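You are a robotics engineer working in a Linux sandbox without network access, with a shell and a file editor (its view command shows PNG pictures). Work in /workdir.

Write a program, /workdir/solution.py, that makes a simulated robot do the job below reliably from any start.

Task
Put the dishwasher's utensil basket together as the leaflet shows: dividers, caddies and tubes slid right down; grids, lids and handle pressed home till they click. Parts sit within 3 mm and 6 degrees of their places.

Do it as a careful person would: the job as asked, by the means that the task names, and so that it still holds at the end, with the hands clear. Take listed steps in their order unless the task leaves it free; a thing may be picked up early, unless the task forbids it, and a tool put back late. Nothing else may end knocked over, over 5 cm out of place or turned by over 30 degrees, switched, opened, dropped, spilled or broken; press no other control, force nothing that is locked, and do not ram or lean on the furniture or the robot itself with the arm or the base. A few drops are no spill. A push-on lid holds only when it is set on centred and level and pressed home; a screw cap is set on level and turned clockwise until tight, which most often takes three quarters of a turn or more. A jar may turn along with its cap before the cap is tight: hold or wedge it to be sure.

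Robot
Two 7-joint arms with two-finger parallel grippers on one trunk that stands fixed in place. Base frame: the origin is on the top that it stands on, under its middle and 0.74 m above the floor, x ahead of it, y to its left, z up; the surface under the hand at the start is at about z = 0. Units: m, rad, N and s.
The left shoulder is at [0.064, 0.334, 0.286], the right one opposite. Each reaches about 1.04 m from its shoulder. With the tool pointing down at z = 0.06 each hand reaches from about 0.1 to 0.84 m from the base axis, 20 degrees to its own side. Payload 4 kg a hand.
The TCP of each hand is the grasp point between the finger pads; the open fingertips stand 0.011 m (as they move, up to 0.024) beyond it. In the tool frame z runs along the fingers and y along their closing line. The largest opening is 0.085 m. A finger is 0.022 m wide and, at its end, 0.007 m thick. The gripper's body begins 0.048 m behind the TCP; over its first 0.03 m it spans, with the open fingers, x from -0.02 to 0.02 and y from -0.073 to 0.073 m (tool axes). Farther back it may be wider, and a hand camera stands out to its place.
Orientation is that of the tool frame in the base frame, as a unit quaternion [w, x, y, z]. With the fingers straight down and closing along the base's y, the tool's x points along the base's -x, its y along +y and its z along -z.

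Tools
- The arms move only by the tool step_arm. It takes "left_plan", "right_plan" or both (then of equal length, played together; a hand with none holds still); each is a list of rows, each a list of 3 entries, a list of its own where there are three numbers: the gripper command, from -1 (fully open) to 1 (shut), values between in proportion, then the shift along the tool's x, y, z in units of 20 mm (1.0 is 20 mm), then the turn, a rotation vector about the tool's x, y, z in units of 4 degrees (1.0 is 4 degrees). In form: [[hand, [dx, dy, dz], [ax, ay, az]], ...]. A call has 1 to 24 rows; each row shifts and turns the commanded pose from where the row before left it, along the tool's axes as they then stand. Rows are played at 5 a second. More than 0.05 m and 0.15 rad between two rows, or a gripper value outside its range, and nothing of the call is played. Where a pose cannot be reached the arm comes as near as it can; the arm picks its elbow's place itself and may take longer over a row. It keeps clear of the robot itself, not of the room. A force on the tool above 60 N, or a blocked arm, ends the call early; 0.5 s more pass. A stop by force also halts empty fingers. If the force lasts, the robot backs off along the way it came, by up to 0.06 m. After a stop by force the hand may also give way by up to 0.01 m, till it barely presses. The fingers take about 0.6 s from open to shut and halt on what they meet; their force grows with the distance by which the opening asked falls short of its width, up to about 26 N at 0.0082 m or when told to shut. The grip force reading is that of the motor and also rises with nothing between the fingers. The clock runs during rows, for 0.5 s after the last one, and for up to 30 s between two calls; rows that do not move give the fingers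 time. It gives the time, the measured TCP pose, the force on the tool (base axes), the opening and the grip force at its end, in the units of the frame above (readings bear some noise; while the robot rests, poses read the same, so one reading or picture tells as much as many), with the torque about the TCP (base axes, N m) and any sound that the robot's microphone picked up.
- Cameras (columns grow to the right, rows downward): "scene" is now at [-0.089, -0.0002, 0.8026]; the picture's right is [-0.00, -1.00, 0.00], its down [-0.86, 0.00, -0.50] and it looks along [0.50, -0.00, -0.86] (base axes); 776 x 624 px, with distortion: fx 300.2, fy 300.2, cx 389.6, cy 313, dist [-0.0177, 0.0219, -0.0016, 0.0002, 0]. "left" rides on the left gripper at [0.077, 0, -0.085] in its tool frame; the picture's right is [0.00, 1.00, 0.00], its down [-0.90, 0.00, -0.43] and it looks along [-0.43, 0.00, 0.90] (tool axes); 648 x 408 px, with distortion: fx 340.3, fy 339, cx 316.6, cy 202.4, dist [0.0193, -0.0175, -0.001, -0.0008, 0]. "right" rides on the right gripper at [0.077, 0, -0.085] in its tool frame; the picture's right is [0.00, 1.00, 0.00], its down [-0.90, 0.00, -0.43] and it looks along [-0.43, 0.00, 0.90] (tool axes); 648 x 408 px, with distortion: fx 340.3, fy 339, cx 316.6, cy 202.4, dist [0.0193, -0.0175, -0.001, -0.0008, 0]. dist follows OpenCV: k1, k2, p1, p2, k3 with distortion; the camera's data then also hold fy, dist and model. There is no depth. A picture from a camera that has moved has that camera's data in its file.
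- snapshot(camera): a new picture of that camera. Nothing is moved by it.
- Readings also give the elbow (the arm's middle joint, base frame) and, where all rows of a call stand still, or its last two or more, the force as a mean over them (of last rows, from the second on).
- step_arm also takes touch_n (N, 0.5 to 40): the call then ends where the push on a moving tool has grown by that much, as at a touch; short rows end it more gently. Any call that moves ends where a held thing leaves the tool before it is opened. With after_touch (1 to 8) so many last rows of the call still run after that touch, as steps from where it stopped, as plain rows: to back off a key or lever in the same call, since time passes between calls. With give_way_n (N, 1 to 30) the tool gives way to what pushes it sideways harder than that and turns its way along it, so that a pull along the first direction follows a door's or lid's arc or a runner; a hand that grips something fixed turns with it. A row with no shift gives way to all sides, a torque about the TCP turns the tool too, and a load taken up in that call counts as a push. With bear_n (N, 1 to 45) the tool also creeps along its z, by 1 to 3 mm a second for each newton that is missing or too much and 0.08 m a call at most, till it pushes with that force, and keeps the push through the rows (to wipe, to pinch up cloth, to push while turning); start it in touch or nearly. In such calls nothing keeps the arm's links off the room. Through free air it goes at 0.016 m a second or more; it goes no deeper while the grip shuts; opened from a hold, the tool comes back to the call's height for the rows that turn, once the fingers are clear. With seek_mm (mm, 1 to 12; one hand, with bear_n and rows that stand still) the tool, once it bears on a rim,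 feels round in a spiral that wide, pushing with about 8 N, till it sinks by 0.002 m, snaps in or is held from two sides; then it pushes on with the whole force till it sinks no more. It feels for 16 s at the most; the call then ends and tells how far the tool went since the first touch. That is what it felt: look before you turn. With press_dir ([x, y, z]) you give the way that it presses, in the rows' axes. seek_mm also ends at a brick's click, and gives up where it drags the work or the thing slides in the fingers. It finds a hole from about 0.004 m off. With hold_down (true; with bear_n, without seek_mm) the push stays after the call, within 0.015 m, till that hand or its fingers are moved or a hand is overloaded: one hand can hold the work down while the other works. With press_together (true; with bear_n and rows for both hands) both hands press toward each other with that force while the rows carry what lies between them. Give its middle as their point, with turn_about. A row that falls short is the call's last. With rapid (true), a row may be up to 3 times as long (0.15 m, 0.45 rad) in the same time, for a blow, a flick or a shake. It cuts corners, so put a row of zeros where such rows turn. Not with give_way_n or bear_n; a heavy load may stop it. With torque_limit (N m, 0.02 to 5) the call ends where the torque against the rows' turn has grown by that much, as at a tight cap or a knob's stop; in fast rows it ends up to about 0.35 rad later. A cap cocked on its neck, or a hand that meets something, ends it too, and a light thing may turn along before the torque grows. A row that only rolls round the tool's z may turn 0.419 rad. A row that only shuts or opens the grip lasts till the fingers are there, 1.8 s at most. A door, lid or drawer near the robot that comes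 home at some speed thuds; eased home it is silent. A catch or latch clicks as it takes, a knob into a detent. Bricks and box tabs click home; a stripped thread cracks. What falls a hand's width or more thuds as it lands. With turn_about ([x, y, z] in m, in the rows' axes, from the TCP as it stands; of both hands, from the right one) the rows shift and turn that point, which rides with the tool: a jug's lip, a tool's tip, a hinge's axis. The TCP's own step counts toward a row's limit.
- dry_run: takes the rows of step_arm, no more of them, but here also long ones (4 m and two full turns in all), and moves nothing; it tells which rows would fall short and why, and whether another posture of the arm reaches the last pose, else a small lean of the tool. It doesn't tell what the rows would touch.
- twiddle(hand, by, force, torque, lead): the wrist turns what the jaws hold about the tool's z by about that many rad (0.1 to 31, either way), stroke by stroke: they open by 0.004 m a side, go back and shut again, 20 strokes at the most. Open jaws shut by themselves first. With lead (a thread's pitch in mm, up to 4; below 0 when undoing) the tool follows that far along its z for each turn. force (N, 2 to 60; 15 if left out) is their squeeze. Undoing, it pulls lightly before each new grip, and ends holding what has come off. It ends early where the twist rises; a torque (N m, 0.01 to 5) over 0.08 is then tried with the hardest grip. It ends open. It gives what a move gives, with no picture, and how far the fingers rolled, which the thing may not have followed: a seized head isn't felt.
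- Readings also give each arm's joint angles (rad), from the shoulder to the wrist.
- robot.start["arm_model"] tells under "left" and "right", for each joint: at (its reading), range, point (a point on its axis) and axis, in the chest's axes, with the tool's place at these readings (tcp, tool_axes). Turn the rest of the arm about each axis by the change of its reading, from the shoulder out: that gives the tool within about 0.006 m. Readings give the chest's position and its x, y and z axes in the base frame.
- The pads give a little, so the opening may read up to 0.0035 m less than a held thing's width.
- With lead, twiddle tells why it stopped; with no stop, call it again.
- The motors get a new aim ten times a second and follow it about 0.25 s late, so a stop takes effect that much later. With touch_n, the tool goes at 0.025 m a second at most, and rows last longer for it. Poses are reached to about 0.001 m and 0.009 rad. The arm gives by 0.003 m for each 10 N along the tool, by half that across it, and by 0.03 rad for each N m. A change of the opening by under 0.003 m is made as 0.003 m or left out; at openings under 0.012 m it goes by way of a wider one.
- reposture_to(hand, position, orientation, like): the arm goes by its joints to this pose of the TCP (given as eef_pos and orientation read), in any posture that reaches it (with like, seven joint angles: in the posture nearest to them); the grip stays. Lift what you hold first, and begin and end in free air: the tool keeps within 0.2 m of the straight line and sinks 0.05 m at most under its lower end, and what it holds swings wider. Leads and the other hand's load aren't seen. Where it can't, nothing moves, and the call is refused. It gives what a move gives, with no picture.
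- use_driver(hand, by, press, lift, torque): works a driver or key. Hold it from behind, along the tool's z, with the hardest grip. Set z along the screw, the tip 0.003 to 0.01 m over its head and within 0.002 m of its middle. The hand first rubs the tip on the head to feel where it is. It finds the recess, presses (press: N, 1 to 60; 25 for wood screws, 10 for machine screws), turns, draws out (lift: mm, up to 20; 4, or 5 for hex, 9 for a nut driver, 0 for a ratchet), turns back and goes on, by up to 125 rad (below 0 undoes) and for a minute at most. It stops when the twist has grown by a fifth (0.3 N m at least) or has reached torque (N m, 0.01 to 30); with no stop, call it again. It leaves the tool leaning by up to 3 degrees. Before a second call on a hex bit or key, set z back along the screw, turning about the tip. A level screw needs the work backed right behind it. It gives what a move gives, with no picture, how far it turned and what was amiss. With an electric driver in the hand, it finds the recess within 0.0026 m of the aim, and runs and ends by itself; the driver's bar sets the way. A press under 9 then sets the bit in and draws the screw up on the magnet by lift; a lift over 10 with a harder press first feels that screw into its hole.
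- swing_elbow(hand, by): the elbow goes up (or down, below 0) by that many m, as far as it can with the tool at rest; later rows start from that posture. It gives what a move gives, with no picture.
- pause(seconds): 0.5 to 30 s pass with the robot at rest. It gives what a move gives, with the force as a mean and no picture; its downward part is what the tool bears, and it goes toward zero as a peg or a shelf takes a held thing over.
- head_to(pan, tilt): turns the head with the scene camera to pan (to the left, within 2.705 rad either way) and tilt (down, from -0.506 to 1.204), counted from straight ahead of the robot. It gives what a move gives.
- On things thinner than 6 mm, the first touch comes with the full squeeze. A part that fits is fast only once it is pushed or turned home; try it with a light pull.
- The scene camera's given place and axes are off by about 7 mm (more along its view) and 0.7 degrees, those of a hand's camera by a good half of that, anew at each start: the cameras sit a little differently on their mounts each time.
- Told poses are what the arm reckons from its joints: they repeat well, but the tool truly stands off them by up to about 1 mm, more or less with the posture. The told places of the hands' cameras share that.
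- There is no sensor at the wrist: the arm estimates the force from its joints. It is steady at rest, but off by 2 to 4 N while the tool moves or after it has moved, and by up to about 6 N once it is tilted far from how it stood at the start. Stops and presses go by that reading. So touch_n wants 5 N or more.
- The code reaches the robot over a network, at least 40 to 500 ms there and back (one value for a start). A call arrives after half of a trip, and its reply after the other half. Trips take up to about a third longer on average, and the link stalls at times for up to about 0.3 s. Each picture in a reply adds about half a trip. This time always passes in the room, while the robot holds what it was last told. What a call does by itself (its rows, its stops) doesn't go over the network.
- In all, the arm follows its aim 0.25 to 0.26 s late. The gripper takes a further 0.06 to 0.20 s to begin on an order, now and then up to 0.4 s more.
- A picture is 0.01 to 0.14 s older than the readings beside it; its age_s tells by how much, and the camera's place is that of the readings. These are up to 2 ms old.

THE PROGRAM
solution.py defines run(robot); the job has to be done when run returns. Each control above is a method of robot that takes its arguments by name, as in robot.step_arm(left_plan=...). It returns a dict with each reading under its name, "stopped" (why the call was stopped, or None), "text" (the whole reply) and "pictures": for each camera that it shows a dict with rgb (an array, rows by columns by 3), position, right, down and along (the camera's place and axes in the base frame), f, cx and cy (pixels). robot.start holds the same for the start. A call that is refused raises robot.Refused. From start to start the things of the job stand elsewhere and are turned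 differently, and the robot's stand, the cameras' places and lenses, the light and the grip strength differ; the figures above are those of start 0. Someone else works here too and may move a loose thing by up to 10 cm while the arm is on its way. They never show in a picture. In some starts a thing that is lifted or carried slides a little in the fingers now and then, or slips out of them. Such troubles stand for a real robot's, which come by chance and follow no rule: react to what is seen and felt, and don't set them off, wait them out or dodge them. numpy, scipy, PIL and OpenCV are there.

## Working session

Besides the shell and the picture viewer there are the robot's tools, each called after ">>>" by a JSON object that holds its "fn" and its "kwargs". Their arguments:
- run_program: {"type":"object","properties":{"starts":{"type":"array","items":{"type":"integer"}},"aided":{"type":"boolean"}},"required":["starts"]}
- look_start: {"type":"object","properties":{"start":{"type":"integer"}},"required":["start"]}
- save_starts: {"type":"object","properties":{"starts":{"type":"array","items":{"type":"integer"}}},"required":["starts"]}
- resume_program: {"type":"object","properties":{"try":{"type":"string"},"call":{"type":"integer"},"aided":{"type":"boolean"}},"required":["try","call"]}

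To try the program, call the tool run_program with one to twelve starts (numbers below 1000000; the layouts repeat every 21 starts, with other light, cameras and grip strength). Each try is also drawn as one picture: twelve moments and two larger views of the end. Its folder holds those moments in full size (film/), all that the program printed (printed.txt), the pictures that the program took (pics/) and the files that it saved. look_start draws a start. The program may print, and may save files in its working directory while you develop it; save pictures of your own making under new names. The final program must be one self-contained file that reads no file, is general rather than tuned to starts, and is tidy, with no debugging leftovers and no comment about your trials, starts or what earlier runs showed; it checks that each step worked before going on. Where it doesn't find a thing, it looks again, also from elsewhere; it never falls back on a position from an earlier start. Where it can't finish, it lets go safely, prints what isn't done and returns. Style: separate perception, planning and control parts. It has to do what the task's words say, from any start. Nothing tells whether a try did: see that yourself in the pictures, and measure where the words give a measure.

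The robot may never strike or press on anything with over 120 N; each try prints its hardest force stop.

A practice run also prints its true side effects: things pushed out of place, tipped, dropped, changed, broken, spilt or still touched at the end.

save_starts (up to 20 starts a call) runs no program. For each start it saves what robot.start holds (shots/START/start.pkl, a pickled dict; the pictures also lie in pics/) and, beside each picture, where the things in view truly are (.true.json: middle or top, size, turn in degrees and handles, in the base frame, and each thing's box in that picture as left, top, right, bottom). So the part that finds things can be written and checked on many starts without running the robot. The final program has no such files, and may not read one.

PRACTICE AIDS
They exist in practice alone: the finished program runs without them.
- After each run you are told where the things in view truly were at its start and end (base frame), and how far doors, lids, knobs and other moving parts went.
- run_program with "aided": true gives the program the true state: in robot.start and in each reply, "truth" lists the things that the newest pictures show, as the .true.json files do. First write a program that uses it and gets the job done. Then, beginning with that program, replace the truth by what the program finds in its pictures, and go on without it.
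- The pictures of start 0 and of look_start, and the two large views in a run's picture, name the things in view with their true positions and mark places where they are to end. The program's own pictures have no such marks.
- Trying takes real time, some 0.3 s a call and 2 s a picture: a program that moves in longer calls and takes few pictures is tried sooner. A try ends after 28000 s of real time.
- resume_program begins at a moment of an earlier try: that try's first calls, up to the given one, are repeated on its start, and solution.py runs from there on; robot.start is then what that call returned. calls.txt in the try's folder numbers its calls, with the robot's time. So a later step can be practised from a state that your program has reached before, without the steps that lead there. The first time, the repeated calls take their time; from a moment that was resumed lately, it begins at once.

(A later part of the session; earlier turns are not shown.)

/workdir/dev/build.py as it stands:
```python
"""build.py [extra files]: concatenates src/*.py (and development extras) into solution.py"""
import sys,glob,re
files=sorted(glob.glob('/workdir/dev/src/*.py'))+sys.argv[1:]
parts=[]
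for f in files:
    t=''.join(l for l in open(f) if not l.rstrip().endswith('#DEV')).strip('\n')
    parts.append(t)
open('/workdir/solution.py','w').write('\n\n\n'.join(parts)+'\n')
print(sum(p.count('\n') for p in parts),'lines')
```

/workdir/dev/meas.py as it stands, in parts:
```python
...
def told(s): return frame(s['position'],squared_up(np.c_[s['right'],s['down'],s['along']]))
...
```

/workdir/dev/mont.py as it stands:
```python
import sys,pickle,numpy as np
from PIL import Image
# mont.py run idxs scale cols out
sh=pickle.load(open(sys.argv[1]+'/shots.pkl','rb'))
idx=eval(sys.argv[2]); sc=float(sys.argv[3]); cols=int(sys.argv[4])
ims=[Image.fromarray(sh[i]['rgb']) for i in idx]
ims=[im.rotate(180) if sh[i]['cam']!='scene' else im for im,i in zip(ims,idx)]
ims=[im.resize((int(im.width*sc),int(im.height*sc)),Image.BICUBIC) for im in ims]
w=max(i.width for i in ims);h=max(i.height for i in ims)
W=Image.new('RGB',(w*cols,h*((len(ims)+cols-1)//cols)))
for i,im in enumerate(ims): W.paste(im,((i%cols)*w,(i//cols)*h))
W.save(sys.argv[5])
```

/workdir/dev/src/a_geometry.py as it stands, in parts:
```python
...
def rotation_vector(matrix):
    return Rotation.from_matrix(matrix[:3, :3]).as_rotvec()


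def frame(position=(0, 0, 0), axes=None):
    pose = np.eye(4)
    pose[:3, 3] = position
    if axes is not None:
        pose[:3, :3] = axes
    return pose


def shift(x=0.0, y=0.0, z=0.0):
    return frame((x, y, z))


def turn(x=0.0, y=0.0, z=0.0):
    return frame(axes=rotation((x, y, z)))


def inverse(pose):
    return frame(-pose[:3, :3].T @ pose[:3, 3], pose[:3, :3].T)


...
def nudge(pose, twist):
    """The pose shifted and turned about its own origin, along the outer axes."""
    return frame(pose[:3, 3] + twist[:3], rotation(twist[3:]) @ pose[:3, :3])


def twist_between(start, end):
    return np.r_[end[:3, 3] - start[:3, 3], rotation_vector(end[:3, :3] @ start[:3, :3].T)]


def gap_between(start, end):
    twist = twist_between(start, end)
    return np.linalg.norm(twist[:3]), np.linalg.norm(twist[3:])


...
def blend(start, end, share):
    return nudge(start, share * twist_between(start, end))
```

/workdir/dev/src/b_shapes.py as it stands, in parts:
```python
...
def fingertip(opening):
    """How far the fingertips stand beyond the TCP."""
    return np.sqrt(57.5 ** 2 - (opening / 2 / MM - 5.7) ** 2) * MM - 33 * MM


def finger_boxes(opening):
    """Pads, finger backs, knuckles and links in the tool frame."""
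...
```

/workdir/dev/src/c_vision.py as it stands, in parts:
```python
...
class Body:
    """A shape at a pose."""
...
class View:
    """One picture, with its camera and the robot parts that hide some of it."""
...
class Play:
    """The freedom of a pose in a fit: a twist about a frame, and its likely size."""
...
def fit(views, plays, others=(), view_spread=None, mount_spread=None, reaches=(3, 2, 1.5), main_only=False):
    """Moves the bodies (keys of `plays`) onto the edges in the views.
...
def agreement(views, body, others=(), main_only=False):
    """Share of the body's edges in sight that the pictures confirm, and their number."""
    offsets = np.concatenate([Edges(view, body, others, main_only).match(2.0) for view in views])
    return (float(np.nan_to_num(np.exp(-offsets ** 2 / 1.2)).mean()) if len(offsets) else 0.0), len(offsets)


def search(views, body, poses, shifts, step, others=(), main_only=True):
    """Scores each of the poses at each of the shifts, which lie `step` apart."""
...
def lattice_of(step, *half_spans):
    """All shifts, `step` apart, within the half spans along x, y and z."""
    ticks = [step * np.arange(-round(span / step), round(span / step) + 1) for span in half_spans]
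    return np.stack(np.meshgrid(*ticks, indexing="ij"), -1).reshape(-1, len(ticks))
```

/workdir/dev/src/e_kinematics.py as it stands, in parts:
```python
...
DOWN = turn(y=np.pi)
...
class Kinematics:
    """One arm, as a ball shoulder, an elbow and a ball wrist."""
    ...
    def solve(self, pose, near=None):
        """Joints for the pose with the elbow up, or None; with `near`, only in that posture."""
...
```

```bash
cd /workdir/dev; mkdir -p exp; cat > src/g_arm.py <<'E'
from e_kinematics import *  #DEV


# ======================================================================
# Control: one arm
# ======================================================================

WIDEST = 85 * MM


class Arm:
    def __init__(self, robot, readings, name):
        self.robot, self.readings, self.name = robot, readings, name
        chest = frame(readings["chest position"], np.transpose(readings["chest axes"]))
        self.kinematics = Kinematics(readings["arm_model"][name], chest)
        self.camera = inverse(self.pose) @ View(readings["pictures"][name]).told
        self.mount = np.eye(4)
        self.command = -1.0

    def read(self, key):
        return np.array(self.readings[f"{self.name}_{key}"])

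    @property
    def pose(self):
        return frame(self.read("eef_pos"), Rotation.from_quat(np.roll(self.read("orientation"), -1)).as_matrix())

    @property
    def joints(self):
        return self.read("joint angles")

    @property
    def opening(self):
        return float(self.read("opening"))

    def call(self, control, **arguments):
        reply = getattr(self.robot, control)(**arguments)
        self.readings.update(reply)
        return reply

    def play(self, rows, **options):
        return self.call("step_arm", **{f"{self.name}_plan": rows}, **options)

    def still(self, count):
        return [[self.command, [0, 0, 0], [0, 0, 0]]] * count

    def move(self, goal, stride=25 * MM, **options):
        """Goes straight to the goal; tells why it stopped short, or None."""
        start = self.pose
        distance, angle = gap_between(start, goal)
        count = int(max(distance / stride, angle / 0.1)) + 1
        poses = [blend(start, goal, k / count) for k in range(count + 1)]
        steps = [inverse(before) @ after for before, after in zip(poses, poses[1:])]
        rows = [[self.command, (step[:3, 3] / 0.02).tolist(), (rotation_vector(step) / (4 * DEG)).tolist()]
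                for step in steps]
        for first in range(0, count, 24):
            stopped = self.play(rows[first:first + 24], **options)["stopped"]
            if stopped:
                return stopped
        return None

    def swing(self, goal, joints):
        """Goes by the joints to the goal; tells why it stopped short, or None."""
        orientation = np.roll(Rotation.from_matrix(goal[:3, :3]).as_quat(), 1)
        try:
            return self.call("reposture_to", hand=self.name, position=goal[:3, 3].tolist(),
                             orientation=orientation.tolist(), like=joints.tolist())["stopped"]
        except self.robot.Refused as refusal:
            return str(refusal)

    def grip(self, opening):
        self.command = float(np.clip(1 - 2 * opening / WIDEST, -1, 1))
        self.play(self.still(3))

    def picture(self):
        view = View(self.robot.snapshot(camera=self.name)["pictures"][self.name], self.mount)
        view.tool = view.told @ inverse(self.camera)
        view.blinds.append((view.tool, finger_boxes(self.opening)))
        return view
E
cat > exp/x1.py <<'E'
import pickle
SH=[]
def tw(a,b):
    t=twist_between(a,b); return np.round(np.r_[t[:3]/MM,t[3:]/DEG],1)
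def run(robot):
    try: experiment(robot)
    finally: pickle.dump(SH,open('shots.pkl','wb'))
def snap(a,name):
    r=a.robot.snapshot(camera=a.name); pic=r['pictures'][a.name]
    view=View(pic,a.mount); view.tool=view.told@inverse(a.camera); view.blinds.append((view.tool,finger_boxes(a.opening)))
    d=dict(pic); d.update(name=name,cam=a.name,truth=r.get('truth'),tool=view.tool,opening=a.opening,mount=a.mount); SH.append(d); view.truth=r.get('truth')
    return view
def go(a,P):
    q=a.kinematics.solve(P); s=a.swing(P,q)
    if s: print('SWING',s)
def high(P,z=0.3):
    P=P.copy(); P[2,3]=max(z,P[2,3]); return P
def experiment(robot):
    rd=dict(robot.start); L,R=Arm(robot,rd,'left'),Arm(robot,rd,'right')
    L.mount=nudge(np.eye(4),np.r_[np.array([1.1,-2.4,4.15])*MM,np.array([-.16,.29,.14])*DEG])
    R.mount=nudge(np.eye(4),np.r_[np.array([1.28,.63,4.0])*MM,np.array([.15,-.33,-.41])*DEG])
    B=Body(BASKET,shift(0.4236,0.058,0)@turn(z=-107.35*DEG)@shift(0,0.0035,0))
    def P(x,y,z,yaw,off=0): return shift(x,y,z)@turn(z=yaw*DEG)@shift(off*MM)
    def G(tip,w,closing): return shift(0,0,tip*MM+fingertip(w*MM))@turn(z=(np.pi/2 if closing=='x' else 0))@DOWN
    mounted=[]
    def observe(o,side):
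        F=B.pose@shift(side*0.25,0,0.27)@turn(z=np.pi*(side>0))@turn(y=-38*DEG)@DOWN@inverse(frame(o.camera[:3,3]))
        go(o,F)
    def do(a,shape,pose,g,w,seat,mouth,click,obs=None,host=B,err=(0,0)):
        part=Body(shape,pose); name=shape.name
        pre=shift(z=0.05)@pose@g
        go(a,high(pre)); a.grip((w+20)*MM); a.move(pre)
        v=snap(a,name+' pre'); fit([v],{part:Play(pose,[.002,.002,.0003,.002,.002,.02])},reaches=(3,3,2,1.5)); print('==',name,len(SH),'pre',tw(pose,part.pose),agreement([v],part))
        s=a.move(part.pose@g,touch_n=8); a.grip(0); print('grip',s,a.opening,tw(part.pose@g,a.pose))
        held=inverse(a.pose)@part.pose
        s=a.move(high(a.pose))
        if s: print('LIFT',s)
        tgt=lambda h: host.pose@shift(z=h*MM)@seat
        go(a,high(tgt(mouth+15)@inverse(held)))
        for h in (mouth+15,mouth+4):
            s=a.move(tgt(h)@inverse(held))
            vs=[snap(a,name+' hover')]+([snap(obs,name+' obs')] if obs else [])
            T=vs[0].tool
            if obs: vs[1].blinds.append(vs[0].blinds[0])
            part.pose=T@held; p0=part.pose; b0=host.pose
            if h>mouth+10:
                poses=[T@turn(y=p*DEG)@held for p in range(-12,13,2)]; sh=lattice_of(1.5*MM,7.5*MM,0,7.5*MM)@T[:3,:3].T
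                sc=search(vs,part,poses,sh,1.5*MM,main_only=False); i,j=np.unravel_index(sc.argmax(),sc.shape); part.pose=frame(sh[j])@poses[i]
            pb=Play(host.pose,[.003,.003,.0003,.002,.002,.02])
            fit(vs,{part:Play(T,[.003,.0006,.003,.005,.05,.007]),host:pb},others=[B,*mounted],view_spread=[[.0002]*3+[.001]*3]+[[.0006]*3+[.002]*3]*(len(vs)-1),reaches=(3,3,2,1.5))
            print(' hover',h,s,'held',tw(held,inverse(T)@part.pose),'host',tw(b0,host.pose),'miss',tw(inverse(host.pose)@tgt(h),inverse(host.pose)@part.pose),np.round([agreement(vs,x,[part,B,*mounted]) for x in (part,host)],2).ravel())
            held=inverse(T)@part.pose
        def rel(): return tw(seat,inverse(host.pose)@a.pose@held)
        off=shift(err[0]*MM,err[1]*MM)
        a.move(host.pose@off@inverse(host.pose)@tgt(mouth+3)@inverse(held))
        s=a.move(host.pose@off@inverse(host.pose)@tgt(-8)@inverse(held),touch_n=6,stride=4*MM); print(' down',rel(),a.read('ft_force'),s)
        for f in ((8,12,16,20,25,30,36) if click else (8,15)):
            r=a.play(a.still(6),bear_n=f); print('  bear',f,rel(),a.read('ft_force'),r['stopped'],{k:r[k] for k in r if 'sound' in k})
            if 'click' in r['text'].lower(): print(r['text']); break
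        a.move(shift(z=3*MM)@a.pose); print(' relaxed',rel(),a.read('ft_force'))
        a.grip((w+12)*MM); a.move(shift(z=0.05)@a.pose)
        v=snap(a,name+' done'); part.pose=tgt(0)
        fit([v],{part:Play(part.pose,[.002]*3+[.02]*3),host:Play(host.pose,[.003,.003,.0003,.002,.002,.02])},others=[B,*mounted],reaches=(4,3,2,1.5))
        print(' seat',tw(seat,inverse(host.pose)@part.pose),agreement([v],part,[B,*mounted]),[(t['centre'],t['yaw'],t['tilt'],t['foot_top_z']) for t in v.truth if name.split()[-1] in t['name'] and np.linalg.norm(t['centre']-part.middle)<0.02],[(t['centre'],t['yaw']) for t in v.truth if t['name']=='utensil basket'])
        mounted.append(part); a.move(high(a.pose)); return part
    parkL,parkR=P(0.3,0.5,0.32,120)@DOWN,P(0.3,-0.45,0.32,-120)@DOWN
    go(L,parkL); observe(R,1)
    S=lambda x,y,z,yaw=0:P(x*MM,y*MM,z*MM,yaw)
    F=turn(z=np.pi)
    do(L,DIVIDER,P(.401,.327,.004,-99),F@G(80,3,'x'),3,S(52,0,4),96,False,R)
    do(L,DIVIDER,P(.413,.401,.004,-99),F@G(80,3,'x'),3,S(-52,0,4),96,False,R,err=(1,1))
    go(L,parkL); R.move(high(R.pose))
    do(R,SPOON_GRID,P(.37,-.202,.004,-90),G(11,6,'y'),6,S(26,0,93),7,True)
    do(R,SPOON_GRID,P(.245,-.28,.004,-90),G(11,6,'y')@turn(y=0*DEG),6,S(-26,0,93),7,True,err=(0.7,1)) if 0 else None
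    do(R,FORK_GRID,P(.245,-.202,.004,-90),shift(z=13*MM)@turn(x=0)@shift(z=-13*MM)@G(11,6,'y'),6,S(78,0,93),7,True) if 0 else None
    go(R,parkR)
    c=do(L,CADDY,P(.285,.279,.004,145,3.5),F@G(50,56,'y'),56,S(135,0,0),56,False)
    go(L,parkL)
    do(R,LID,P(.36,-.28,.004,-90),F@G(11,6,'y'),6,S(0,0,63),7,True,host=c)
    observe(L,-1)
    do(R,TUBE,P(.456,-.24,.004,180,3.5),G(65,24,'y'),24,S(52,-65,0,-90),56,False,L)
    go(R,parkR); L.move(high(L.pose)); go(L,parkL); observe(R,1)
    do(L,HANDLE,P(.388,.252,.004,-99),F@G(139,10,'x'),10,S(0,0,4),100,True,R)
E
python3 build.py exp/x1.py; cd ..; python3 -c "import solution"
```

```text
805 lines
```

>>> {"fn": "run_program", "kwargs": {"starts": [0], "aided": true}}

```text
start 0: the program ran to its end; ended at 374 s after 181 calls; force stops 2, the hardest at 75 N; side effects: none; picture: runs/006_start0/film.png
truly, at the start (base frame, m): utensil basket middle [0.424, 0.058, 0.05], turned -107.0 degrees; basket divider middle [0.413, 0.401, 0.052], turned -99.0 degrees; side caddy middle [0.273, 0.426, 0.039], turned -96.0 degrees; chopstick tube middle [0.456, -0.24, 0.044], turned -180.0 degrees; basket divider middle [0.401, 0.327, 0.052], turned -99.0 degrees; side caddy middle [0.285, 0.279, 0.039], turned 145.0 degrees; chopstick tube middle [0.456, -0.32, 0.044], turned -180.0 degrees; caddy lid middle [0.36, -0.28, 0.017], turned -90.0 degrees; fork grid middle [0.245, -0.202, 0.017], turned -90.0 degrees; spoon grid middle [0.245, -0.28, 0.017], turned -90.0 degrees; caddy lid middle [0.36, -0.358, 0.017], turned -90.0 degrees; fork grid middle [0.245, -0.358, 0.017], turned -90.0 degrees; spoon grid middle [0.37, -0.202, 0.017], turned -90.0 degrees; basket handle middle [0.388, 0.252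, 0.082], turned -99.0 degrees; grid tray middle [0.34, -0.28, 0.006], turned -90.0 degrees; utensil basket leaflet middle [0.64, 0.035, 0.133], turned -90.0 degrees
truly, at the end (base frame, m): utensil basket middle [0.443, 0.109, 0.057], turned 71.0 degrees; basket divider middle [0.243, 0.538, 0.017], turned 153.0 degrees; side caddy middle [0.273, 0.426, 0.039], turned -96.0 degrees; chopstick tube middle [-0.024, -0.14, 0.012], turned -67.0 degrees; basket divider middle [0.256, -0.143, 0.011], turned -90.0 degrees; side caddy middle [0.331, 0.319, 0.039], turned 152.0 degrees; chopstick tube middle [0.456, -0.32, 0.044], turned 180.0 degrees; caddy lid middle [0.385, -0.069, 0.013], turned -106.0 degrees; fork grid middle [0.244, -0.204, 0.017], turned -89.0 degrees; spoon grid middle [0.245, -0.28, 0.017], turned -90.0 degrees; caddy lid middle [0.36, -0.358, 0.017], turned -90.0 degrees; fork grid middle [0.245, -0.358, 0.017], turned -90.0 degrees; spoon grid middle [0.209, 0.576, 0.013], turned 135.0 degrees; basket handle middle [0.422, 0.058, 0.085], turned -109.0 degrees; utensil basket leaflet middle [0.64, 0.035, 0.133], turned -90.0 degrees; grid tray middle [0.34, -0.28, 0.006], turned -90.0 degrees
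   1.7 -63.4   0.3   0.7   0.1] [-3.8 -1.6 30.5]
 seat [-0.  -0.1 -0.4  0.2 -0.7  0. ] (0.20797050666246458, 129) [] [([0.287, 0.523, 0.285], -72.0)]
== tube 25 pre [-1.1  0.2 -0.2  0.  -0.1 -0.2] (0.8436015956455865, 88)
grip None 0.0228 [-0.5 -0.   0.2 -0.2 -0.2  0.5]
 hover 71 None held [ 2.1  0.1  1.3  0.   1.  -0.1] host [-0.8  0.1 -0.  -0.1  0.  -0.1] miss [ 0.6  0.5 -1.3  0.9  0.4 -0.2] [6.300e-01 1.660e+02 1.800e-01 1.002e+03]
 hover 60 None held [-0.9  0.1 -0.5  0.  -0.8 -0. ] host [-0.7 -0.2 -0.3 -0.  -0.  -0.3] miss [-0.6 -1.2  1.  -0.7  0.2  0.5] [6.60e-01 1.64e+02 1.70e-01 9.41e+02]
 down [ 0.4  0.1 -1.3  0.1 -0.4  0.1] [0.3 0.4 1.7] stopped in row 17 (right hand): the force on the tool changed by as much as was asked; the commanded pose now lies on the row's line, as far along as the tool got
  bear 8 [ 0.1  0.2 -1.4  0.1 -0.4  0.1] [-0.5 -0.7  7.6] None {}
  bear 15 [-0.1  0.3 -1.6  0.2 -0.3  0.1] [-0.8 -0.8 14.6] None {}
 relaxed [ 0.1  0.4 -1.5  0.3 -0.3 -0. ] [-0.2  0.3  9.2]
 seat [ 0.1 -0.6 -2.4  0.8  0.7  0.5] (0.8936346700905838, 55) [([0.349, 0.026, 0.04], 162.0, 0, [0.0, 0.08])] [([0.461, 0.163, 0.223], 61.0)]
== handle 31 pre [-1.2 -0.5 -0.   0.   0.   2.1] (0.3630790399353308, 70)
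grip None 0.0103 [-0.1  0.6  0.   0.3  0.2 -0.5]
 hover 115 None held [ 2.1 -1.9 -0.   0.5 -0.   0.5] host [-0.3 -0.3 -0.1 -0.  -0.  -0.4] miss [-3.1  1.5  0.5  0.3  0.7 -0.3] [8.500e-01 4.870e+02 3.400e-01 1.217e+03]
 hover 104 None held [ 0.2 -0.5  1.1  0.2 -0.1  0.1] host [-0.2 -0.5 -0.  -0.  -0.  -0.5] miss [-0.8 -1.9 -1.5 -0.1  0.3  0.6] [8.500e-01 4.890e+02 3.100e-01 1.203e+03]
 down [ 0.4 -0.2 80.6 -0.1 -0.1  0.2] [-1.5 -1.2 -0.9] stopped in row 8 (left hand): the force on the tool changed by as much as was asked; the commanded pose now lies on the row's line, as far along as the tool got
  bear 8 [ 1.3  0.1 78.9 -0.  -0.1  0.2] [-2.2 -1.   7.1] None {}
  bear 12 [ 1.9  0.6 77.3 -0.  -0.1  0.2] [-2.5 -2.2 11.1] None {}
  bear 16 [ 2.4  1.8 74.1  0.2 -0.   0.2] [-3.2 -2.5 14.3] None {}
  bear 20 [ 2.7  2.1 60.2  0.3  0.1  0.2] [-3. -3. 11.] None {}
  bear 25 [-0.5  0.2 29.4  0.1  0.4  0.1] [-0.3 -1.4  2. ] None {}
  bear 30 [ 0.4 -0.1  2.4  0.   0.4  0.2] [-4.3  3.3 22.1] None {}
  bear 36 [ 2.6  3.5 -2.3  0.7  0.2  0.2] [-7.5  1.9 32.4] None {}
 relaxed [ 1.7  3.4 -2.   0.7  0.2  0.3] [-5.1  2.3 25.4]
 seat [-0.1 -0.5 -3.2 -0.3 -0.4 -2.6] (0.4377211866462746, 47) [([0.422, 0.058, 0.085], -109.0, 4, [0.007, 0.164])] [([0.443, 0.109, 0.057], 71.0)]
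```

```bash
cd /workdir; cat runs/006_start0/printed.txt | cut -c1-260 | head -70
```

```text
== divider 1 pre [-1.  -0.9  0.   0.   0.  -0.3] (0.8155700571191523, 43)
grip None 0.0027 [ 0.   0.3  0.9  0.1 -0.1  0.3]
 hover 111 None held [ 1.4 -0.4  7.1  0.1 -0.2 -0.2] host [-0.8 -0.1  0.1 -0.  -0.   0. ] miss [-1.9  0.4 -7.  -0.3  0.5  0.1] [8.100e-01 4.030e+02 7.100e-01 1.525e+03]
 hover 100 None held [ 0.2 -0.1 -0.3  0.1  0.   0. ] host [ 0.1 -0.  -0.1 -0.  -0.   0. ] miss [-0.5 -1.3  0.2  0.4  0.2  0. ] [8.100e-01 4.070e+02 7.300e-01 1.472e+03]
 down [ 0.4 -0.3 95.8 -0.2  0.1  0. ] [-0.3 -0.8 -0.4] stopped in row 3 (left hand): the force on the tool changed by as much as was asked; the commanded pose now lies on the row's line, as far along as the tool got
  bear 8 [ 1.3  0.7 95.  -0.2 -0.1  0. ] [-0.7 -0.7  7.5] None {}
  bear 15 [ 1.   0.9 87.2 -0.3 -0.1  0. ] [-0.5 -0.9  9.9] None {}
 relaxed [ 0.9  0.8 87.1 -0.  -0.1  0. ] [-0.5 -0.1  5.1]
 seat [ 0.3  1.8 -0.6 -0.5 -0.1  4.9] (0.3823604858635095, 103) [] [([0.413, 0.061, 0.05], -108.0)]
== divider 7 pre [-0.5 -0.8  0.1  0.   0.  -0.3] (0.7561618247109236, 43)
grip None 0.0027 [-0.5  0.6 -0.6  0.2 -0.3 -0.3]
 hover 111 None held [ 2.2 -0.4  0.1 -0.1  0.1  0.5] host [-0.4 -0.   0.2 -0.1  0.1 -0.2] miss [-0.6 -0.3 -1.1  0.2  0.  -0.2] [8.500e-01 3.940e+02 4.100e-01 1.726e+03]
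 hover 100 None held [ 0.1  0.3 -0.4 -0.2  0.   0. ] host [-0.  -0.   0.1 -0.1  0.1 -0.2] miss [ 0.1 -3.   0.1 -0.3  0.3  0. ] [8.100e-01 3.950e+02 4.200e-01 1.672e+03]
 down [ 1.5  2.4 96.3  0.4 -0.2 -0. ] [-1.  -0.8  2.4] stopped in row 4 (left hand): the force on the tool changed by as much as was asked; the commanded pose now lies on the row's line, as far along as the tool got
  bear 8 [ 1.5  3.4 96.   0.8 -0.1 -0. ] [-1.   0.3  7.5] None {}
  bear 15 [ 1.7  5.2 88.4  1.3 -0.3 -0. ] [-1.7 -0.8  8.6] None {}
 relaxed [ 1.1  3.  89.2  0.5 -0.  -0. ] [-0.7 -1.6  3.8]
 seat [ 0.8 -1.4 -0.2  0.5 -0.7  0.6] (0.571939180845021, 111) [] [([0.422, 0.062, 0.05], -113.0)]
== spoon grid 13 pre [-0.6 -0.1  0.6 -0.  -0.  -0.1] (0.727224023288215, 250)
grip None 0.0061 [ 0.6 -0.2 -0.2 -0.  -0.1 -0.1]
 hover 22 stopped in row 6 (right hand): the force on the tool passed its limit at 75 N (the readings are from after the stop); the commanded pose is now the measured one held [ -1.2   0.7   0.2  -0.4 -10.2   0.1] host [ 0.1  0.5  0.  -0.  -0.  -0.2] miss [-12
 hover 11 stopped in row 3 (right hand): the force on the tool passed its limit at 75 N (the readings are from after the stop); the commanded pose is now the measured one held [ 1.6  0.2 -1.1 -0.2  6.6 -0. ] host [-0.2 -0.4  0.   0.   0.1 -0.4] miss [-29.1   6
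 down [-2.5  0.8 11.1  0.2  0.7 -0.1] [0.7 0.9 2.4] stopped in row 2 (right hand): the force on the tool changed by as much as was asked; the commanded pose now lies on the row's line, as far along as the tool got
  bear 8 [-2.3  1.  11.   0.4  0.6 -0.1] [-0.3 -0.5  7. ] None {}
  bear 12 [-2.4  1.2 11.   0.5  0.5 -0.1] [-1.4 -1.6 12.1] None {}
  bear 16 [-2.4  1.1 11.   0.5  0.5 -0.1] [-2.  -2.4 15.5] None {}
  bear 20 [-2.6  1.2 11.   0.4  0.4 -0.1] [-2.7 -3.2 19.1] None {}
  bear 25 [-2.7  1.3 11.   0.5  0.3 -0.1] [-3.7 -4.1 24.3] None {}
  bear 30 [-3.   1.5 10.9  0.6  0.4 -0.2] [-3.6 -5.2 29.1] None {}
  bear 36 [-3.   1.9 10.6  0.6  0.3 -0.2] [-4.8 -6.3 34.3] None {}
 relaxed [-6.9  3.6 10.9  1.   1.  -0.3] [-0.6 -0.6 25.7]
 seat [-2.6  0.5  7.5 -1.2 -2.1 -1. ] (0.5574552361025135, 222) [([0.421, 0.037, 0.116], -108.0, 0, [0.103, 0.129])] [([0.371, -0.039, 0.05], -122.0)]
== caddy 17 pre [-0.2  0.4  0.  -0.  -0.  -1.4] (0.2586570425537549, 385)
grip stopped in row 3 (left hand): the force on the tool changed by as much as was asked; the commanded pose now lies on the row's line, as far along as the tool got 0.0 [ 0.2 -2.7 18.3 -0.3 -0.1  0.1]
 hover 71 None held [-9.9  0.1 -7.3 -0.  -3.9 -0.3] host [ 0. -0.  0. -0. -0. -0.] miss [-10.4  -1.6   7.8   0.1   3.8   0.2] [4.40e-01 2.36e+02 7.00e-02 9.00e+00]
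 hover 60 None held [ 0.9 -0.1 -1.7 -0.1 -0.2 -0.4] host [ 0.  0.  0. -0. -0.  0.] miss [-0.1 -0.9  1.4 -0.2  0.1  0.7] [3.60e-01 2.27e+02 1.20e-01 5.00e+00]
 down [ 0.5  2.1  5.4  0.6 -0.3  0.2] [-1.  -1.   1.7] stopped in row 16 (left hand): the force on the tool changed by as much as was asked; the commanded pose now lies on the row's line, as far along as the tool got
  bear 8 [ 0.9  2.   4.9  0.5 -0.3  0.2] [-1.9  1.1  8. ] None {}
  bear 15 [ 1.7  5.1  4.5  1.  -0.4  0.3] [-0.9  1.7 14.3] None {}
 relaxed [ 1.5  3.5  4.6  1.  -0.4  0.4] [-2.3  1.2 10.9]
 seat [-0.9 -0.2  0.   0.   0.7 -0.9] (0.36656219873842755, 376) [] [([0.396, -0.048, 0.095], -120.0)]
== caddy lid 21 pre [-0.5  0.6  0.5  0.  -0.  -0. ] (0.7042561232079511, 227)
grip None 0.0061 [ 0.3 -0.5 -0.1 -0.   0.  -0.1]
 hover 22 None held [ 1.2 -0.1  5.8  0.  -1.5  0.2] host [-0.9 -0.2 -0.   0.  -0.  -0.2] miss [ 0.9 -0.5 -6.2 -0.1  1.5 -0.3] [7.80e-01 1.35e+02 1.10e-01 9.40e+01]
 hover 11 None held [-0.1 -0.   0.   0.1 -0.3  0.1] host [-0.3  1.8  0.1 -0.1 -0.   2.6] miss [ 0.9 -0.1  0.8  0.4  0.3 -2.6] [  0.76 141.     0.18  67.  ]
 down [ 1.1  0.7 -7.2  0.3  0.2  0.1] [0.7 0.1 2.5] None
  bear 8 [  0.9   0.3 -14.6   0.3   0.2   0.1] [-0.9  0.3  3.3] None {}
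  bear 12 [  1.    0.5 -28.8   0.3   0.2   0.1] [-1.5  0.8  1.2] None {}
  bear 16 [  1.7   0.9 -56.6   0.3   0.2   0.1] [-0.2  1.2  3.1] None {}
  bear 20 [  1.4   1.2 -63.2   0.3   0.7   0.2] [-4.3 -2.5 19.2] None {}
  bear 25 [  1.    1.5 -63.2   0.4   0.6   0.1] [-3.9 -1.6 23.4] None {}
  bear 30 [  0.6   1.4 -63.1   0.4   0.6   0.1] [-4.8 -2.4 29.9] None {}
  bear 36 [  0.2   1.7 -63.3   0.6   0.6   0.1] [-4.6 -3.2 35.8] None {}
 relaxed [  0.1   1.7 -63.4   0.3   0.7   0.1] [-3.8 -1.6 30.5]
 seat [-0.  -0.1 -0.4  0.2 -0.7  0. ] (0.20797050666246458, 129) [] [([0.287, 0.523, 0.285], -72.0)]
== tube 25 pre [-1.1  0.2 -0.2  0.  -0.1 -0.2] (0.8436015956455865, 88)
grip None 0.0228 [-0.5 -0.   0.2 -0.2 -0.2  0.5]
 hover 71 None held [ 2.1  0.1  1.3  0.   1.  -0.1] host [-0.8  0.1 -0.  -0.1  0.  -0.1] miss [ 0.6  0.5 -1.3  0.9  0.4 -0.2] [6.300e-01 1.660e+02 1.800e-01 1.002e+03]
 hover 60 None held [-0.9  0.1 -0.5  0.  -0.8 -0. ] host [-0.7 -0.2 -0.3 -0.  -0.  -0.3] miss [-0.6 -1.2  1.  -0.7  0.2  0.5] [6.60e-01 1.64e+02 1.70e-01 9.41e+02]
 down [ 0.4  0.1 -1.3  0.1 -0.4  0.1] [0.3 0.4 1.7] stopped in row 17 (right hand): the force on the tool changed by as much as was asked; the commanded pose now lies on the row's line, as far along as the tool got
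  bear 8 [ 0.1  0.2 -1.4  0.1 -0.4  0.1] [-0.5 -0.7  7.6] None {}
  bear 15 [-0.1  0.3 -1.6  0.2 -0.3  0.1] [-0.8 -0.8 14.6] None {}
 relaxed [ 0.1  0.4 -1.5  0.3 -0.3 -0. ] [-0.2  0.3  9.2]
 seat [ 0.1 -0.6 -2.4  0.8  0.7  0.5] (0.8936346700905838, 55) [([0.349, 0.026, 0.04], 162.0, 0, [0.0, 0.08])] [([0.461, 0.163, 0.223], 61.0)]
== handle 31 pre [-1.2 -0.5 -0.   0.   0.   2.1] (0.3630790399353308, 70)
grip None 0.0103 [-0.1  0.6  0.   0.3  0.2 -0.5]
 hover 115 None held [ 2.1 -1.9 -0.   0.5 -0.   0.5] host [-0.3 -0.3 -0.1 -0.  -0.  -0.4] miss [-3.1  1.5  0.5  0.3  0.7 -0.3] [8.500e-01 4.870e+02 3.400e-01 1.217e+03]
 hover 104 None held [ 0.2 -0.5  1.1  0.2 -0.1  0.1] host [-0.2 -0.5 -0.  -0.  -0.  -0.5] miss [-0.8 -1.9 -1.5 -0.1  0.3  0.6] [8.500e-01 4.890e+02 3.100e-01 1.203e+03]
 down [ 0.4 -0.2 80.6 -0.1 -0.1  0.2] [-1.5 -1.2 -0.9] stopped in row 8 (left hand): the force on the tool changed by as much as was asked; the commanded pose now lies on the row's line, as far along as the tool got
  bear 8 [ 1.3  0.1 78.9 -0.  -0.1  0.2] [-2.2 -1.   7.1] None {}
```

View /workdir/runs/006_start0/film.png

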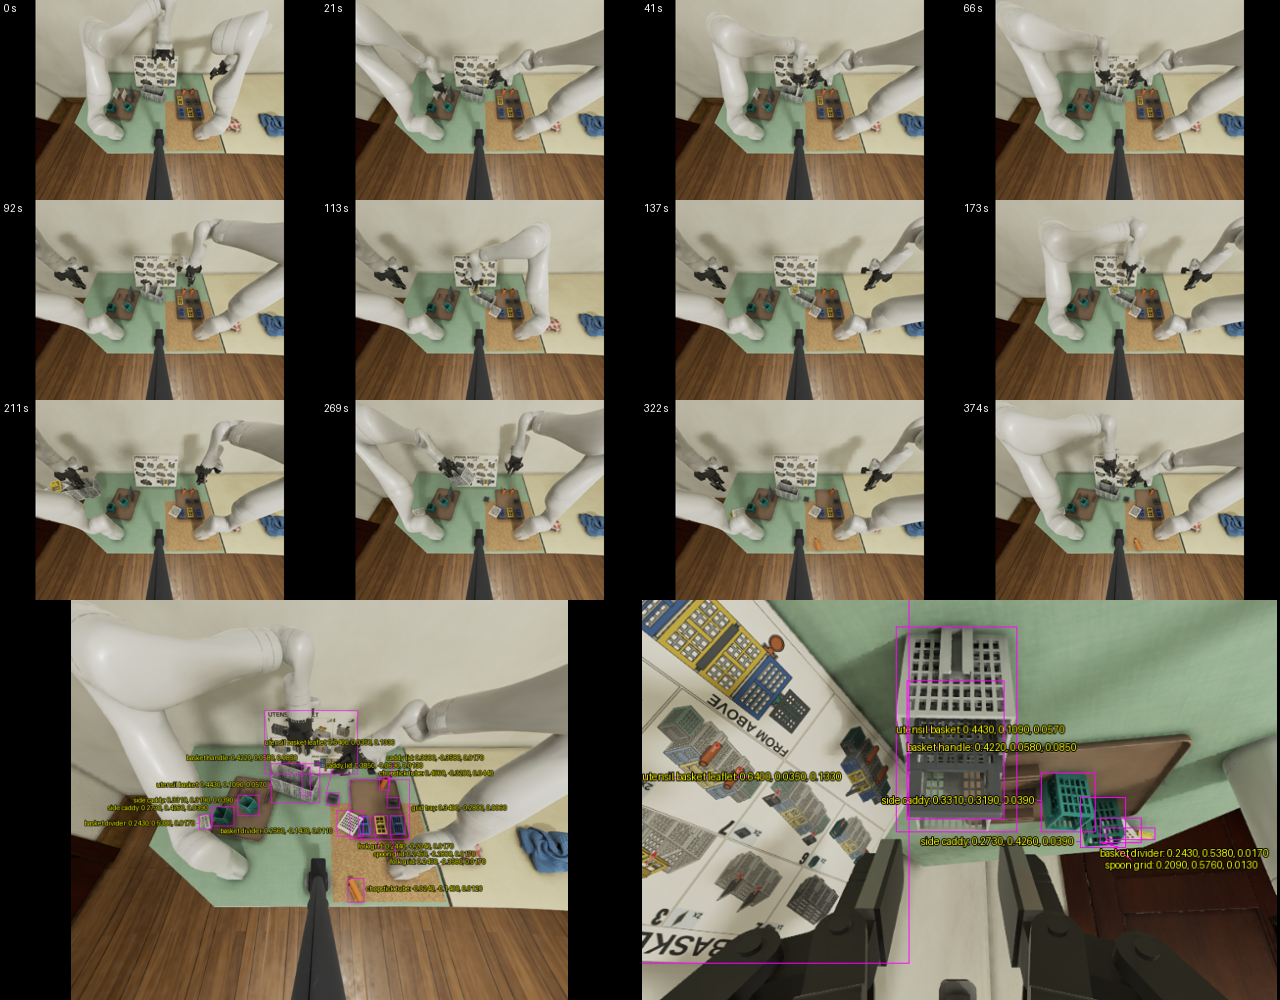

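```bash
cd /workdir/dev; python3 mont.py ../runs/006_start0 "[1,2,3,4,5,9,10,11,16]" 1 3 ../view/a.png; python3 - <<'E'
import pickle
sh=pickle.load(open('/workdir/runs/006_start0/shots.pkl','rb'))
for i,s in enumerate(sh[:18]):
    print(i,s['name'],[(t['name'][-7:],t['centre'],t['yaw'],t['tilt']) for t in s['truth'] if t['name'] in('utensil basket','basket divider','side caddy')])
E
```

```text
0 divider pre [(' basket', [0.424, 0.058, 0.05], -107.0, 0), ('divider', [0.413, 0.401, 0.052], -99.0, 0), ('e caddy', [0.273, 0.426, 0.039], -96.0, 0), ('divider', [0.401, 0.327, 0.052], -99.0, 0), ('e caddy', [0.285, 0.279, 0.039], 145.0, 0)]
1 divider hover [(' basket', [0.424, 0.058, 0.05], -107.0, 0), ('divider', [0.413, 0.401, 0.052], -99.0, 0), ('e caddy', [0.273, 0.426, 0.039], -96.0, 0), ('divider', [0.413, 0.009, 0.156], -107.0, 1), ('e caddy', [0.285, 0.279, 0.039], 145.0, 0)]
2 divider obs [(' basket', [0.424, 0.058, 0.05], -107.0, 0), ('divider', [0.413, 0.401, 0.052], -99.0, 0), ('e caddy', [0.273, 0.426, 0.039], -96.0, 0), ('divider', [0.413, 0.009, 0.156], -107.0, 1), ('e caddy', [0.285, 0.279, 0.039], 145.0, 0)]
3 divider hover [(' basket', [0.424, 0.058, 0.05], -107.0, 0), ('divider', [0.413, 0.401, 0.052], -99.0, 0), ('e caddy', [0.273, 0.426, 0.039], -96.0, 0), ('divider', [0.41, 0.008, 0.152], -107.0, 0), ('e caddy', [0.285, 0.279, 0.039], 145.0, 0)]
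4 divider obs [(' basket', [0.424, 0.058, 0.05], -107.0, 0), ('divider', [0.413, 0.401, 0.052], -99.0, 0), ('e caddy', [0.273, 0.426, 0.039], -96.0, 0), ('divider', [0.411, 0.008, 0.152], -107.0, 0), ('e caddy', [0.285, 0.279, 0.039], 145.0, 0)]
5 divider done [(' basket', [0.413, 0.061, 0.05], -108.0, 0), ('divider', [0.413, 0.401, 0.052], -99.0, 0), ('e caddy', [0.273, 0.426, 0.039], -96.0, 0), ('divider', [0.403, 0.01, 0.121], -109.0, 52), ('e caddy', [0.285, 0.279, 0.039], 145.0, 0)]
6 divider pre [(' basket', [0.413, 0.061, 0.05], -108.0, 0), ('divider', [0.413, 0.401, 0.052], -99.0, 0), ('e caddy', [0.273, 0.426, 0.039], -96.0, 0), ('divider', [0.403, 0.01, 0.121], -109.0, 52), ('e caddy', [0.285, 0.279, 0.039], 145.0, 0)]
7 divider hover [(' basket', [0.413, 0.061, 0.05], -108.0, 0), ('divider', [0.441, 0.108, 0.162], -107.0, 0), ('e caddy', [0.273, 0.426, 0.039], -96.0, 0), ('divider', [0.403, 0.01, 0.121], -109.0, 52), ('e caddy', [0.285, 0.279, 0.039], 145.0, 0)]
8 divider obs [(' basket', [0.413, 0.061, 0.05], -108.0, 0), ('divider', [0.442, 0.108, 0.162], -107.0, 0), ('e caddy', [0.273, 0.426, 0.039], -96.0, 0), ('divider', [0.403, 0.01, 0.121], -109.0, 52), ('e caddy', [0.285, 0.279, 0.039], 145.0, 0)]
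9 divider hover [(' basket', [0.413, 0.061, 0.05], -108.0, 0), ('divider', [0.439, 0.108, 0.152], -107.0, 1), ('e caddy', [0.273, 0.426, 0.039], -96.0, 0), ('divider', [0.403, 0.01, 0.121], -109.0, 52), ('e caddy', [0.285, 0.279, 0.039], 145.0, 0)]
10 divider obs [(' basket', [0.413, 0.061, 0.05], -108.0, 0), ('divider', [0.439, 0.108, 0.152], -107.0, 1), ('e caddy', [0.273, 0.426, 0.039], -96.0, 0), ('divider', [0.403, 0.01, 0.121], -109.0, 52), ('e caddy', [0.285, 0.279, 0.039], 145.0, 0)]
11 divider done [(' basket', [0.422, 0.062, 0.05], -113.0, 0), ('divider', [0.44, 0.105, 0.12], -101.0, 48), ('e caddy', [0.273, 0.426, 0.039], -96.0, 0), ('divider', [0.409, 0.011, 0.121], -112.0, 48), ('e caddy', [0.285, 0.279, 0.039], 145.0, 0)]
12 spoon grid pre [(' basket', [0.422, 0.062, 0.05], -113.0, 0), ('divider', [0.44, 0.105, 0.12], -101.0, 48), ('e caddy', [0.273, 0.426, 0.039], -96.0, 0), ('divider', [0.409, 0.011, 0.121], -112.0, 48), ('e caddy', [0.285, 0.279, 0.039], 145.0, 0)]
13 spoon grid hover [(' basket', [0.423, 0.062, 0.05], -113.0, 0), ('divider', [0.44, 0.105, 0.12], -101.0, 48), ('e caddy', [0.273, 0.426, 0.039], -96.0, 0), ('divider', [0.41, 0.015, 0.121], -112.0, 51), ('e caddy', [0.285, 0.279, 0.039], 145.0, 0)]
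14 spoon grid hover [(' basket', [0.371, -0.039, 0.05], -122.0, 0), ('divider', [0.419, 0.043, 0.102], 52.0, 90), ('e caddy', [0.273, 0.426, 0.039], -96.0, 0), ('divider', [0.302, -0.129, 0.057], -124.0, 72), ('e caddy', [0.285, 0.279, 0.039], 145.0, 0)]
15 spoon grid done [(' basket', [0.371, -0.039, 0.05], -122.0, 0), ('divider', [0.422, 0.045, 0.102], 57.0, 90), ('e caddy', [0.273, 0.426, 0.039], -96.0, 0), ('divider', [0.256, -0.143, 0.011], -90.0, 85), ('e caddy', [0.285, 0.279, 0.039], 145.0, 0)]
16 caddy pre [(' basket', [0.371, -0.039, 0.05], -122.0, 0), ('divider', [0.422, 0.045, 0.102], 57.0, 90), ('e caddy', [0.273, 0.426, 0.039], -96.0, 0), ('divider', [0.256, -0.143, 0.011], -90.0, 85), ('e caddy', [0.313, 0.304, 0.039], 152.0, 0)]
17 caddy hover [(' basket', [0.371, -0.039, 0.05], -122.0, 0), ('divider', [0.422, 0.045, 0.102], 57.0, 90), ('e caddy', [0.273, 0.426, 0.039], -96.0, 0), ('divider', [0.256, -0.143, 0.011], -90.0, 85), ('e caddy', [0.331, 0.319, 0.039], 152.0, 0)]
```

View /workdir/view/a.png

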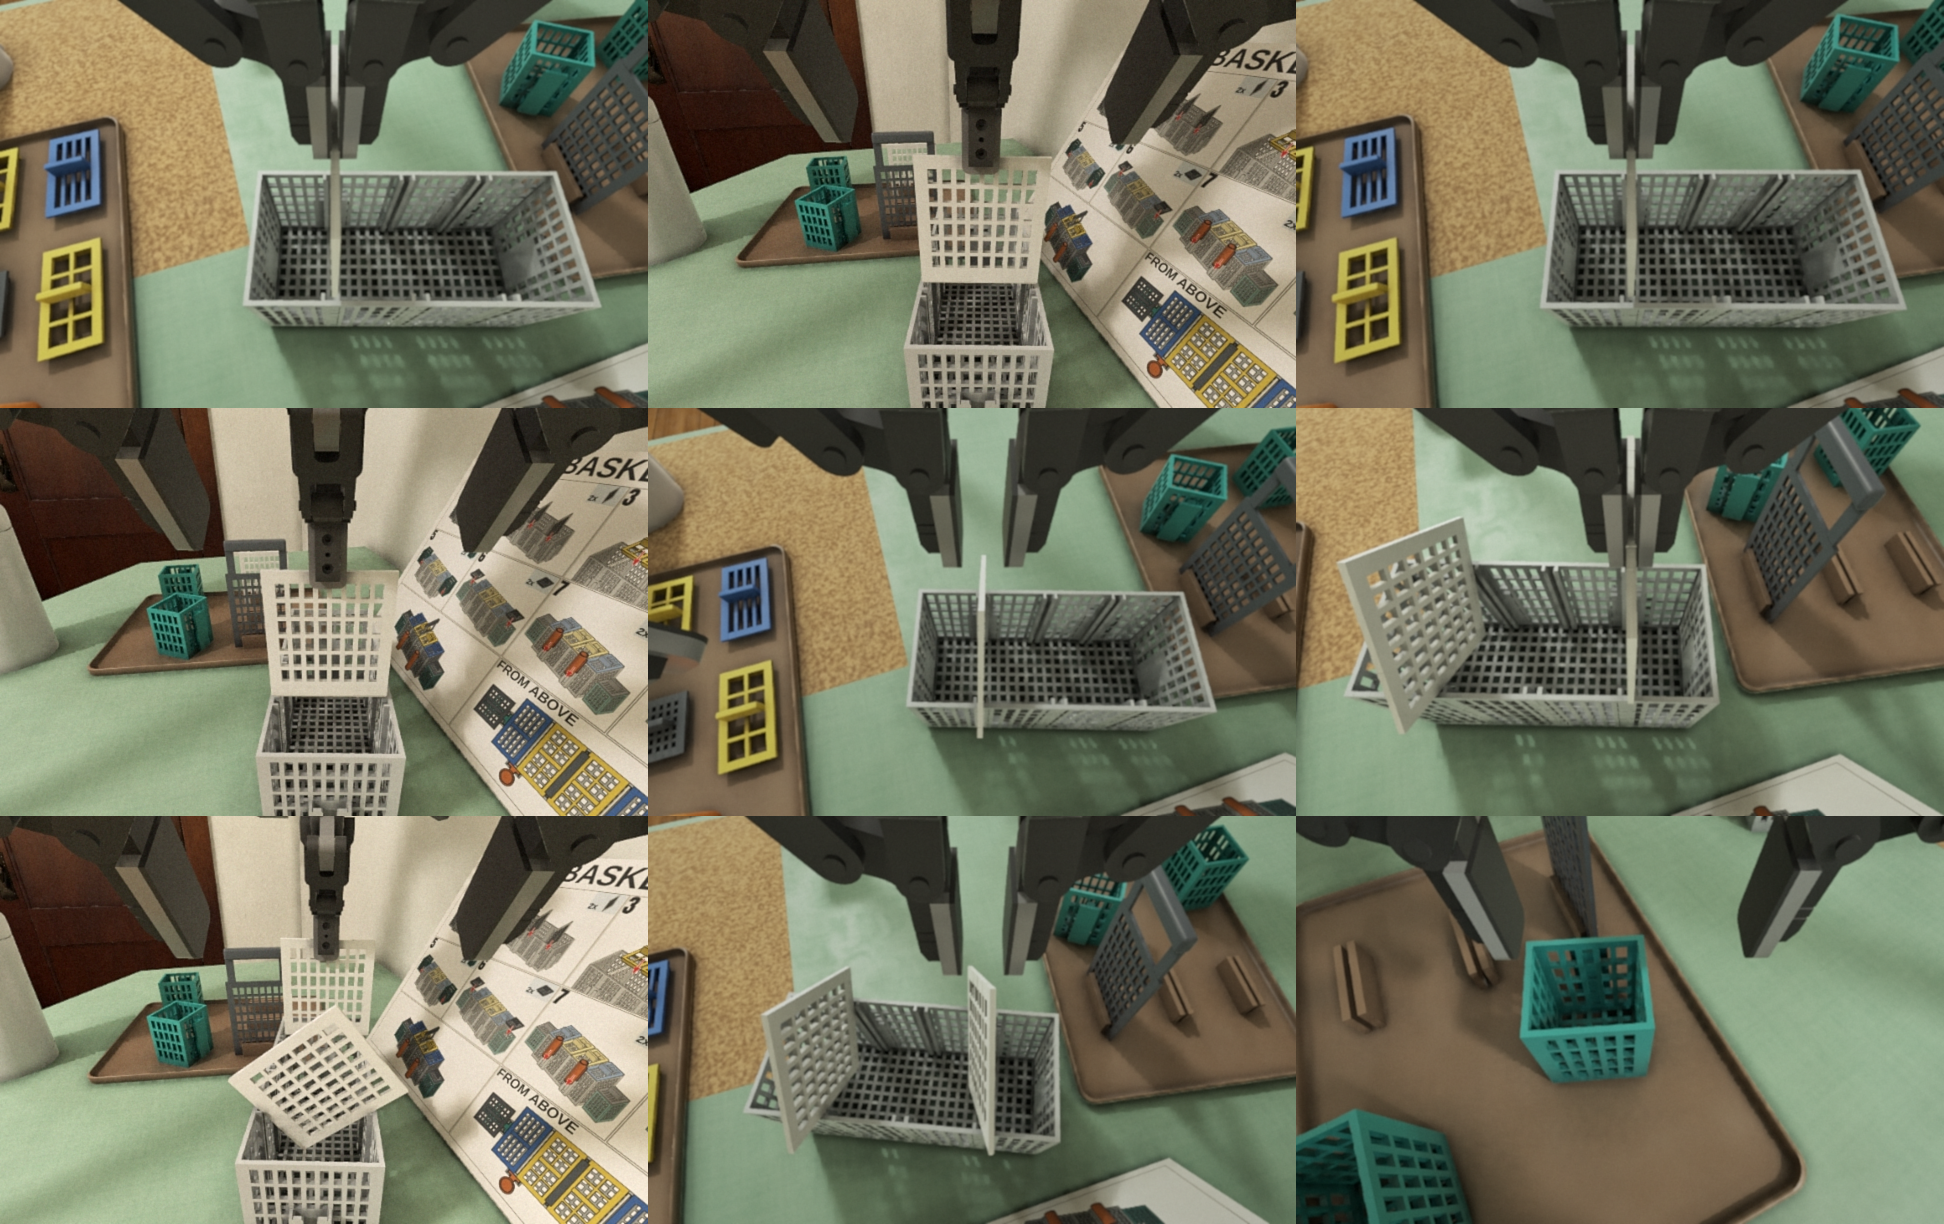

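```bash
cd /workdir/dev; cat > exp/x2.py <<'E'
def tw(a,b):
    t=twist_between(a,b); return np.round(np.r_[t[:3]/MM,t[3:]/DEG],2)
def go(a,P):
    q=a.kinematics.solve(P); s=a.swing(P,q)
    if s: print('SWING',s)
def run(robot):
    np.set_printoptions(suppress=True,linewidth=200)
    rd=dict(robot.start); L,R=Arm(robot,rd,'left'),Arm(robot,rd,'right')
    go(R,shift(0.3,-0.45,0.32)@turn(z=-2)@DOWN)
    a=L; tip=shift(z=0.1)
    def rep(n,G): print(n,tw(G@tip,a.pose@tip),a.joints,a.read('ft_force'),rd['time_s'])
    for G in (shift(0.41,0.01,0.26)@turn(z=163*DEG)@DOWN, shift(0.44,0.2,0.26)@turn(z=80*DEG)@DOWN):
        go(a,shift(z=0.06)@G); rep('swing',shift(z=0.06)@G)
        a.move(G); rep('move',G)
        for k in range(2): a.play(a.still(3)); rep('still',G)
        for k in range(6): a.move(G); rep('again',G)
        for k in range(8):
            G=shift(z=-2*MM)@G; a.play([[a.command,[0,0,0.1],[0,0,0]]]); rep('down2',G)
        for k in range(4):
            G=shift(z=-2*MM)@G; a.play([[a.command,[0,0,0.05],[0,0,0]]]*2,touch_n=6); rep('down2 touch',G)
        for d in (1,1,1,1,-1,-1,-1,-1):
            G=G@shift(x=0.5*d*MM); a.play([[a.command,[0.025*d,0,0],[0,0,0]]]); rep('x.5 %d'%d,G)
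        for d in (1,1,1,1,-1,-1,-1,-1):
            G=G@shift(y=0.5*d*MM); a.play([[a.command,[0,0.025*d,0],[0,0,0]]]); rep('y.5 %d'%d,G)
E
python3 build.py exp/x2.py
```

```text
746 lines
```

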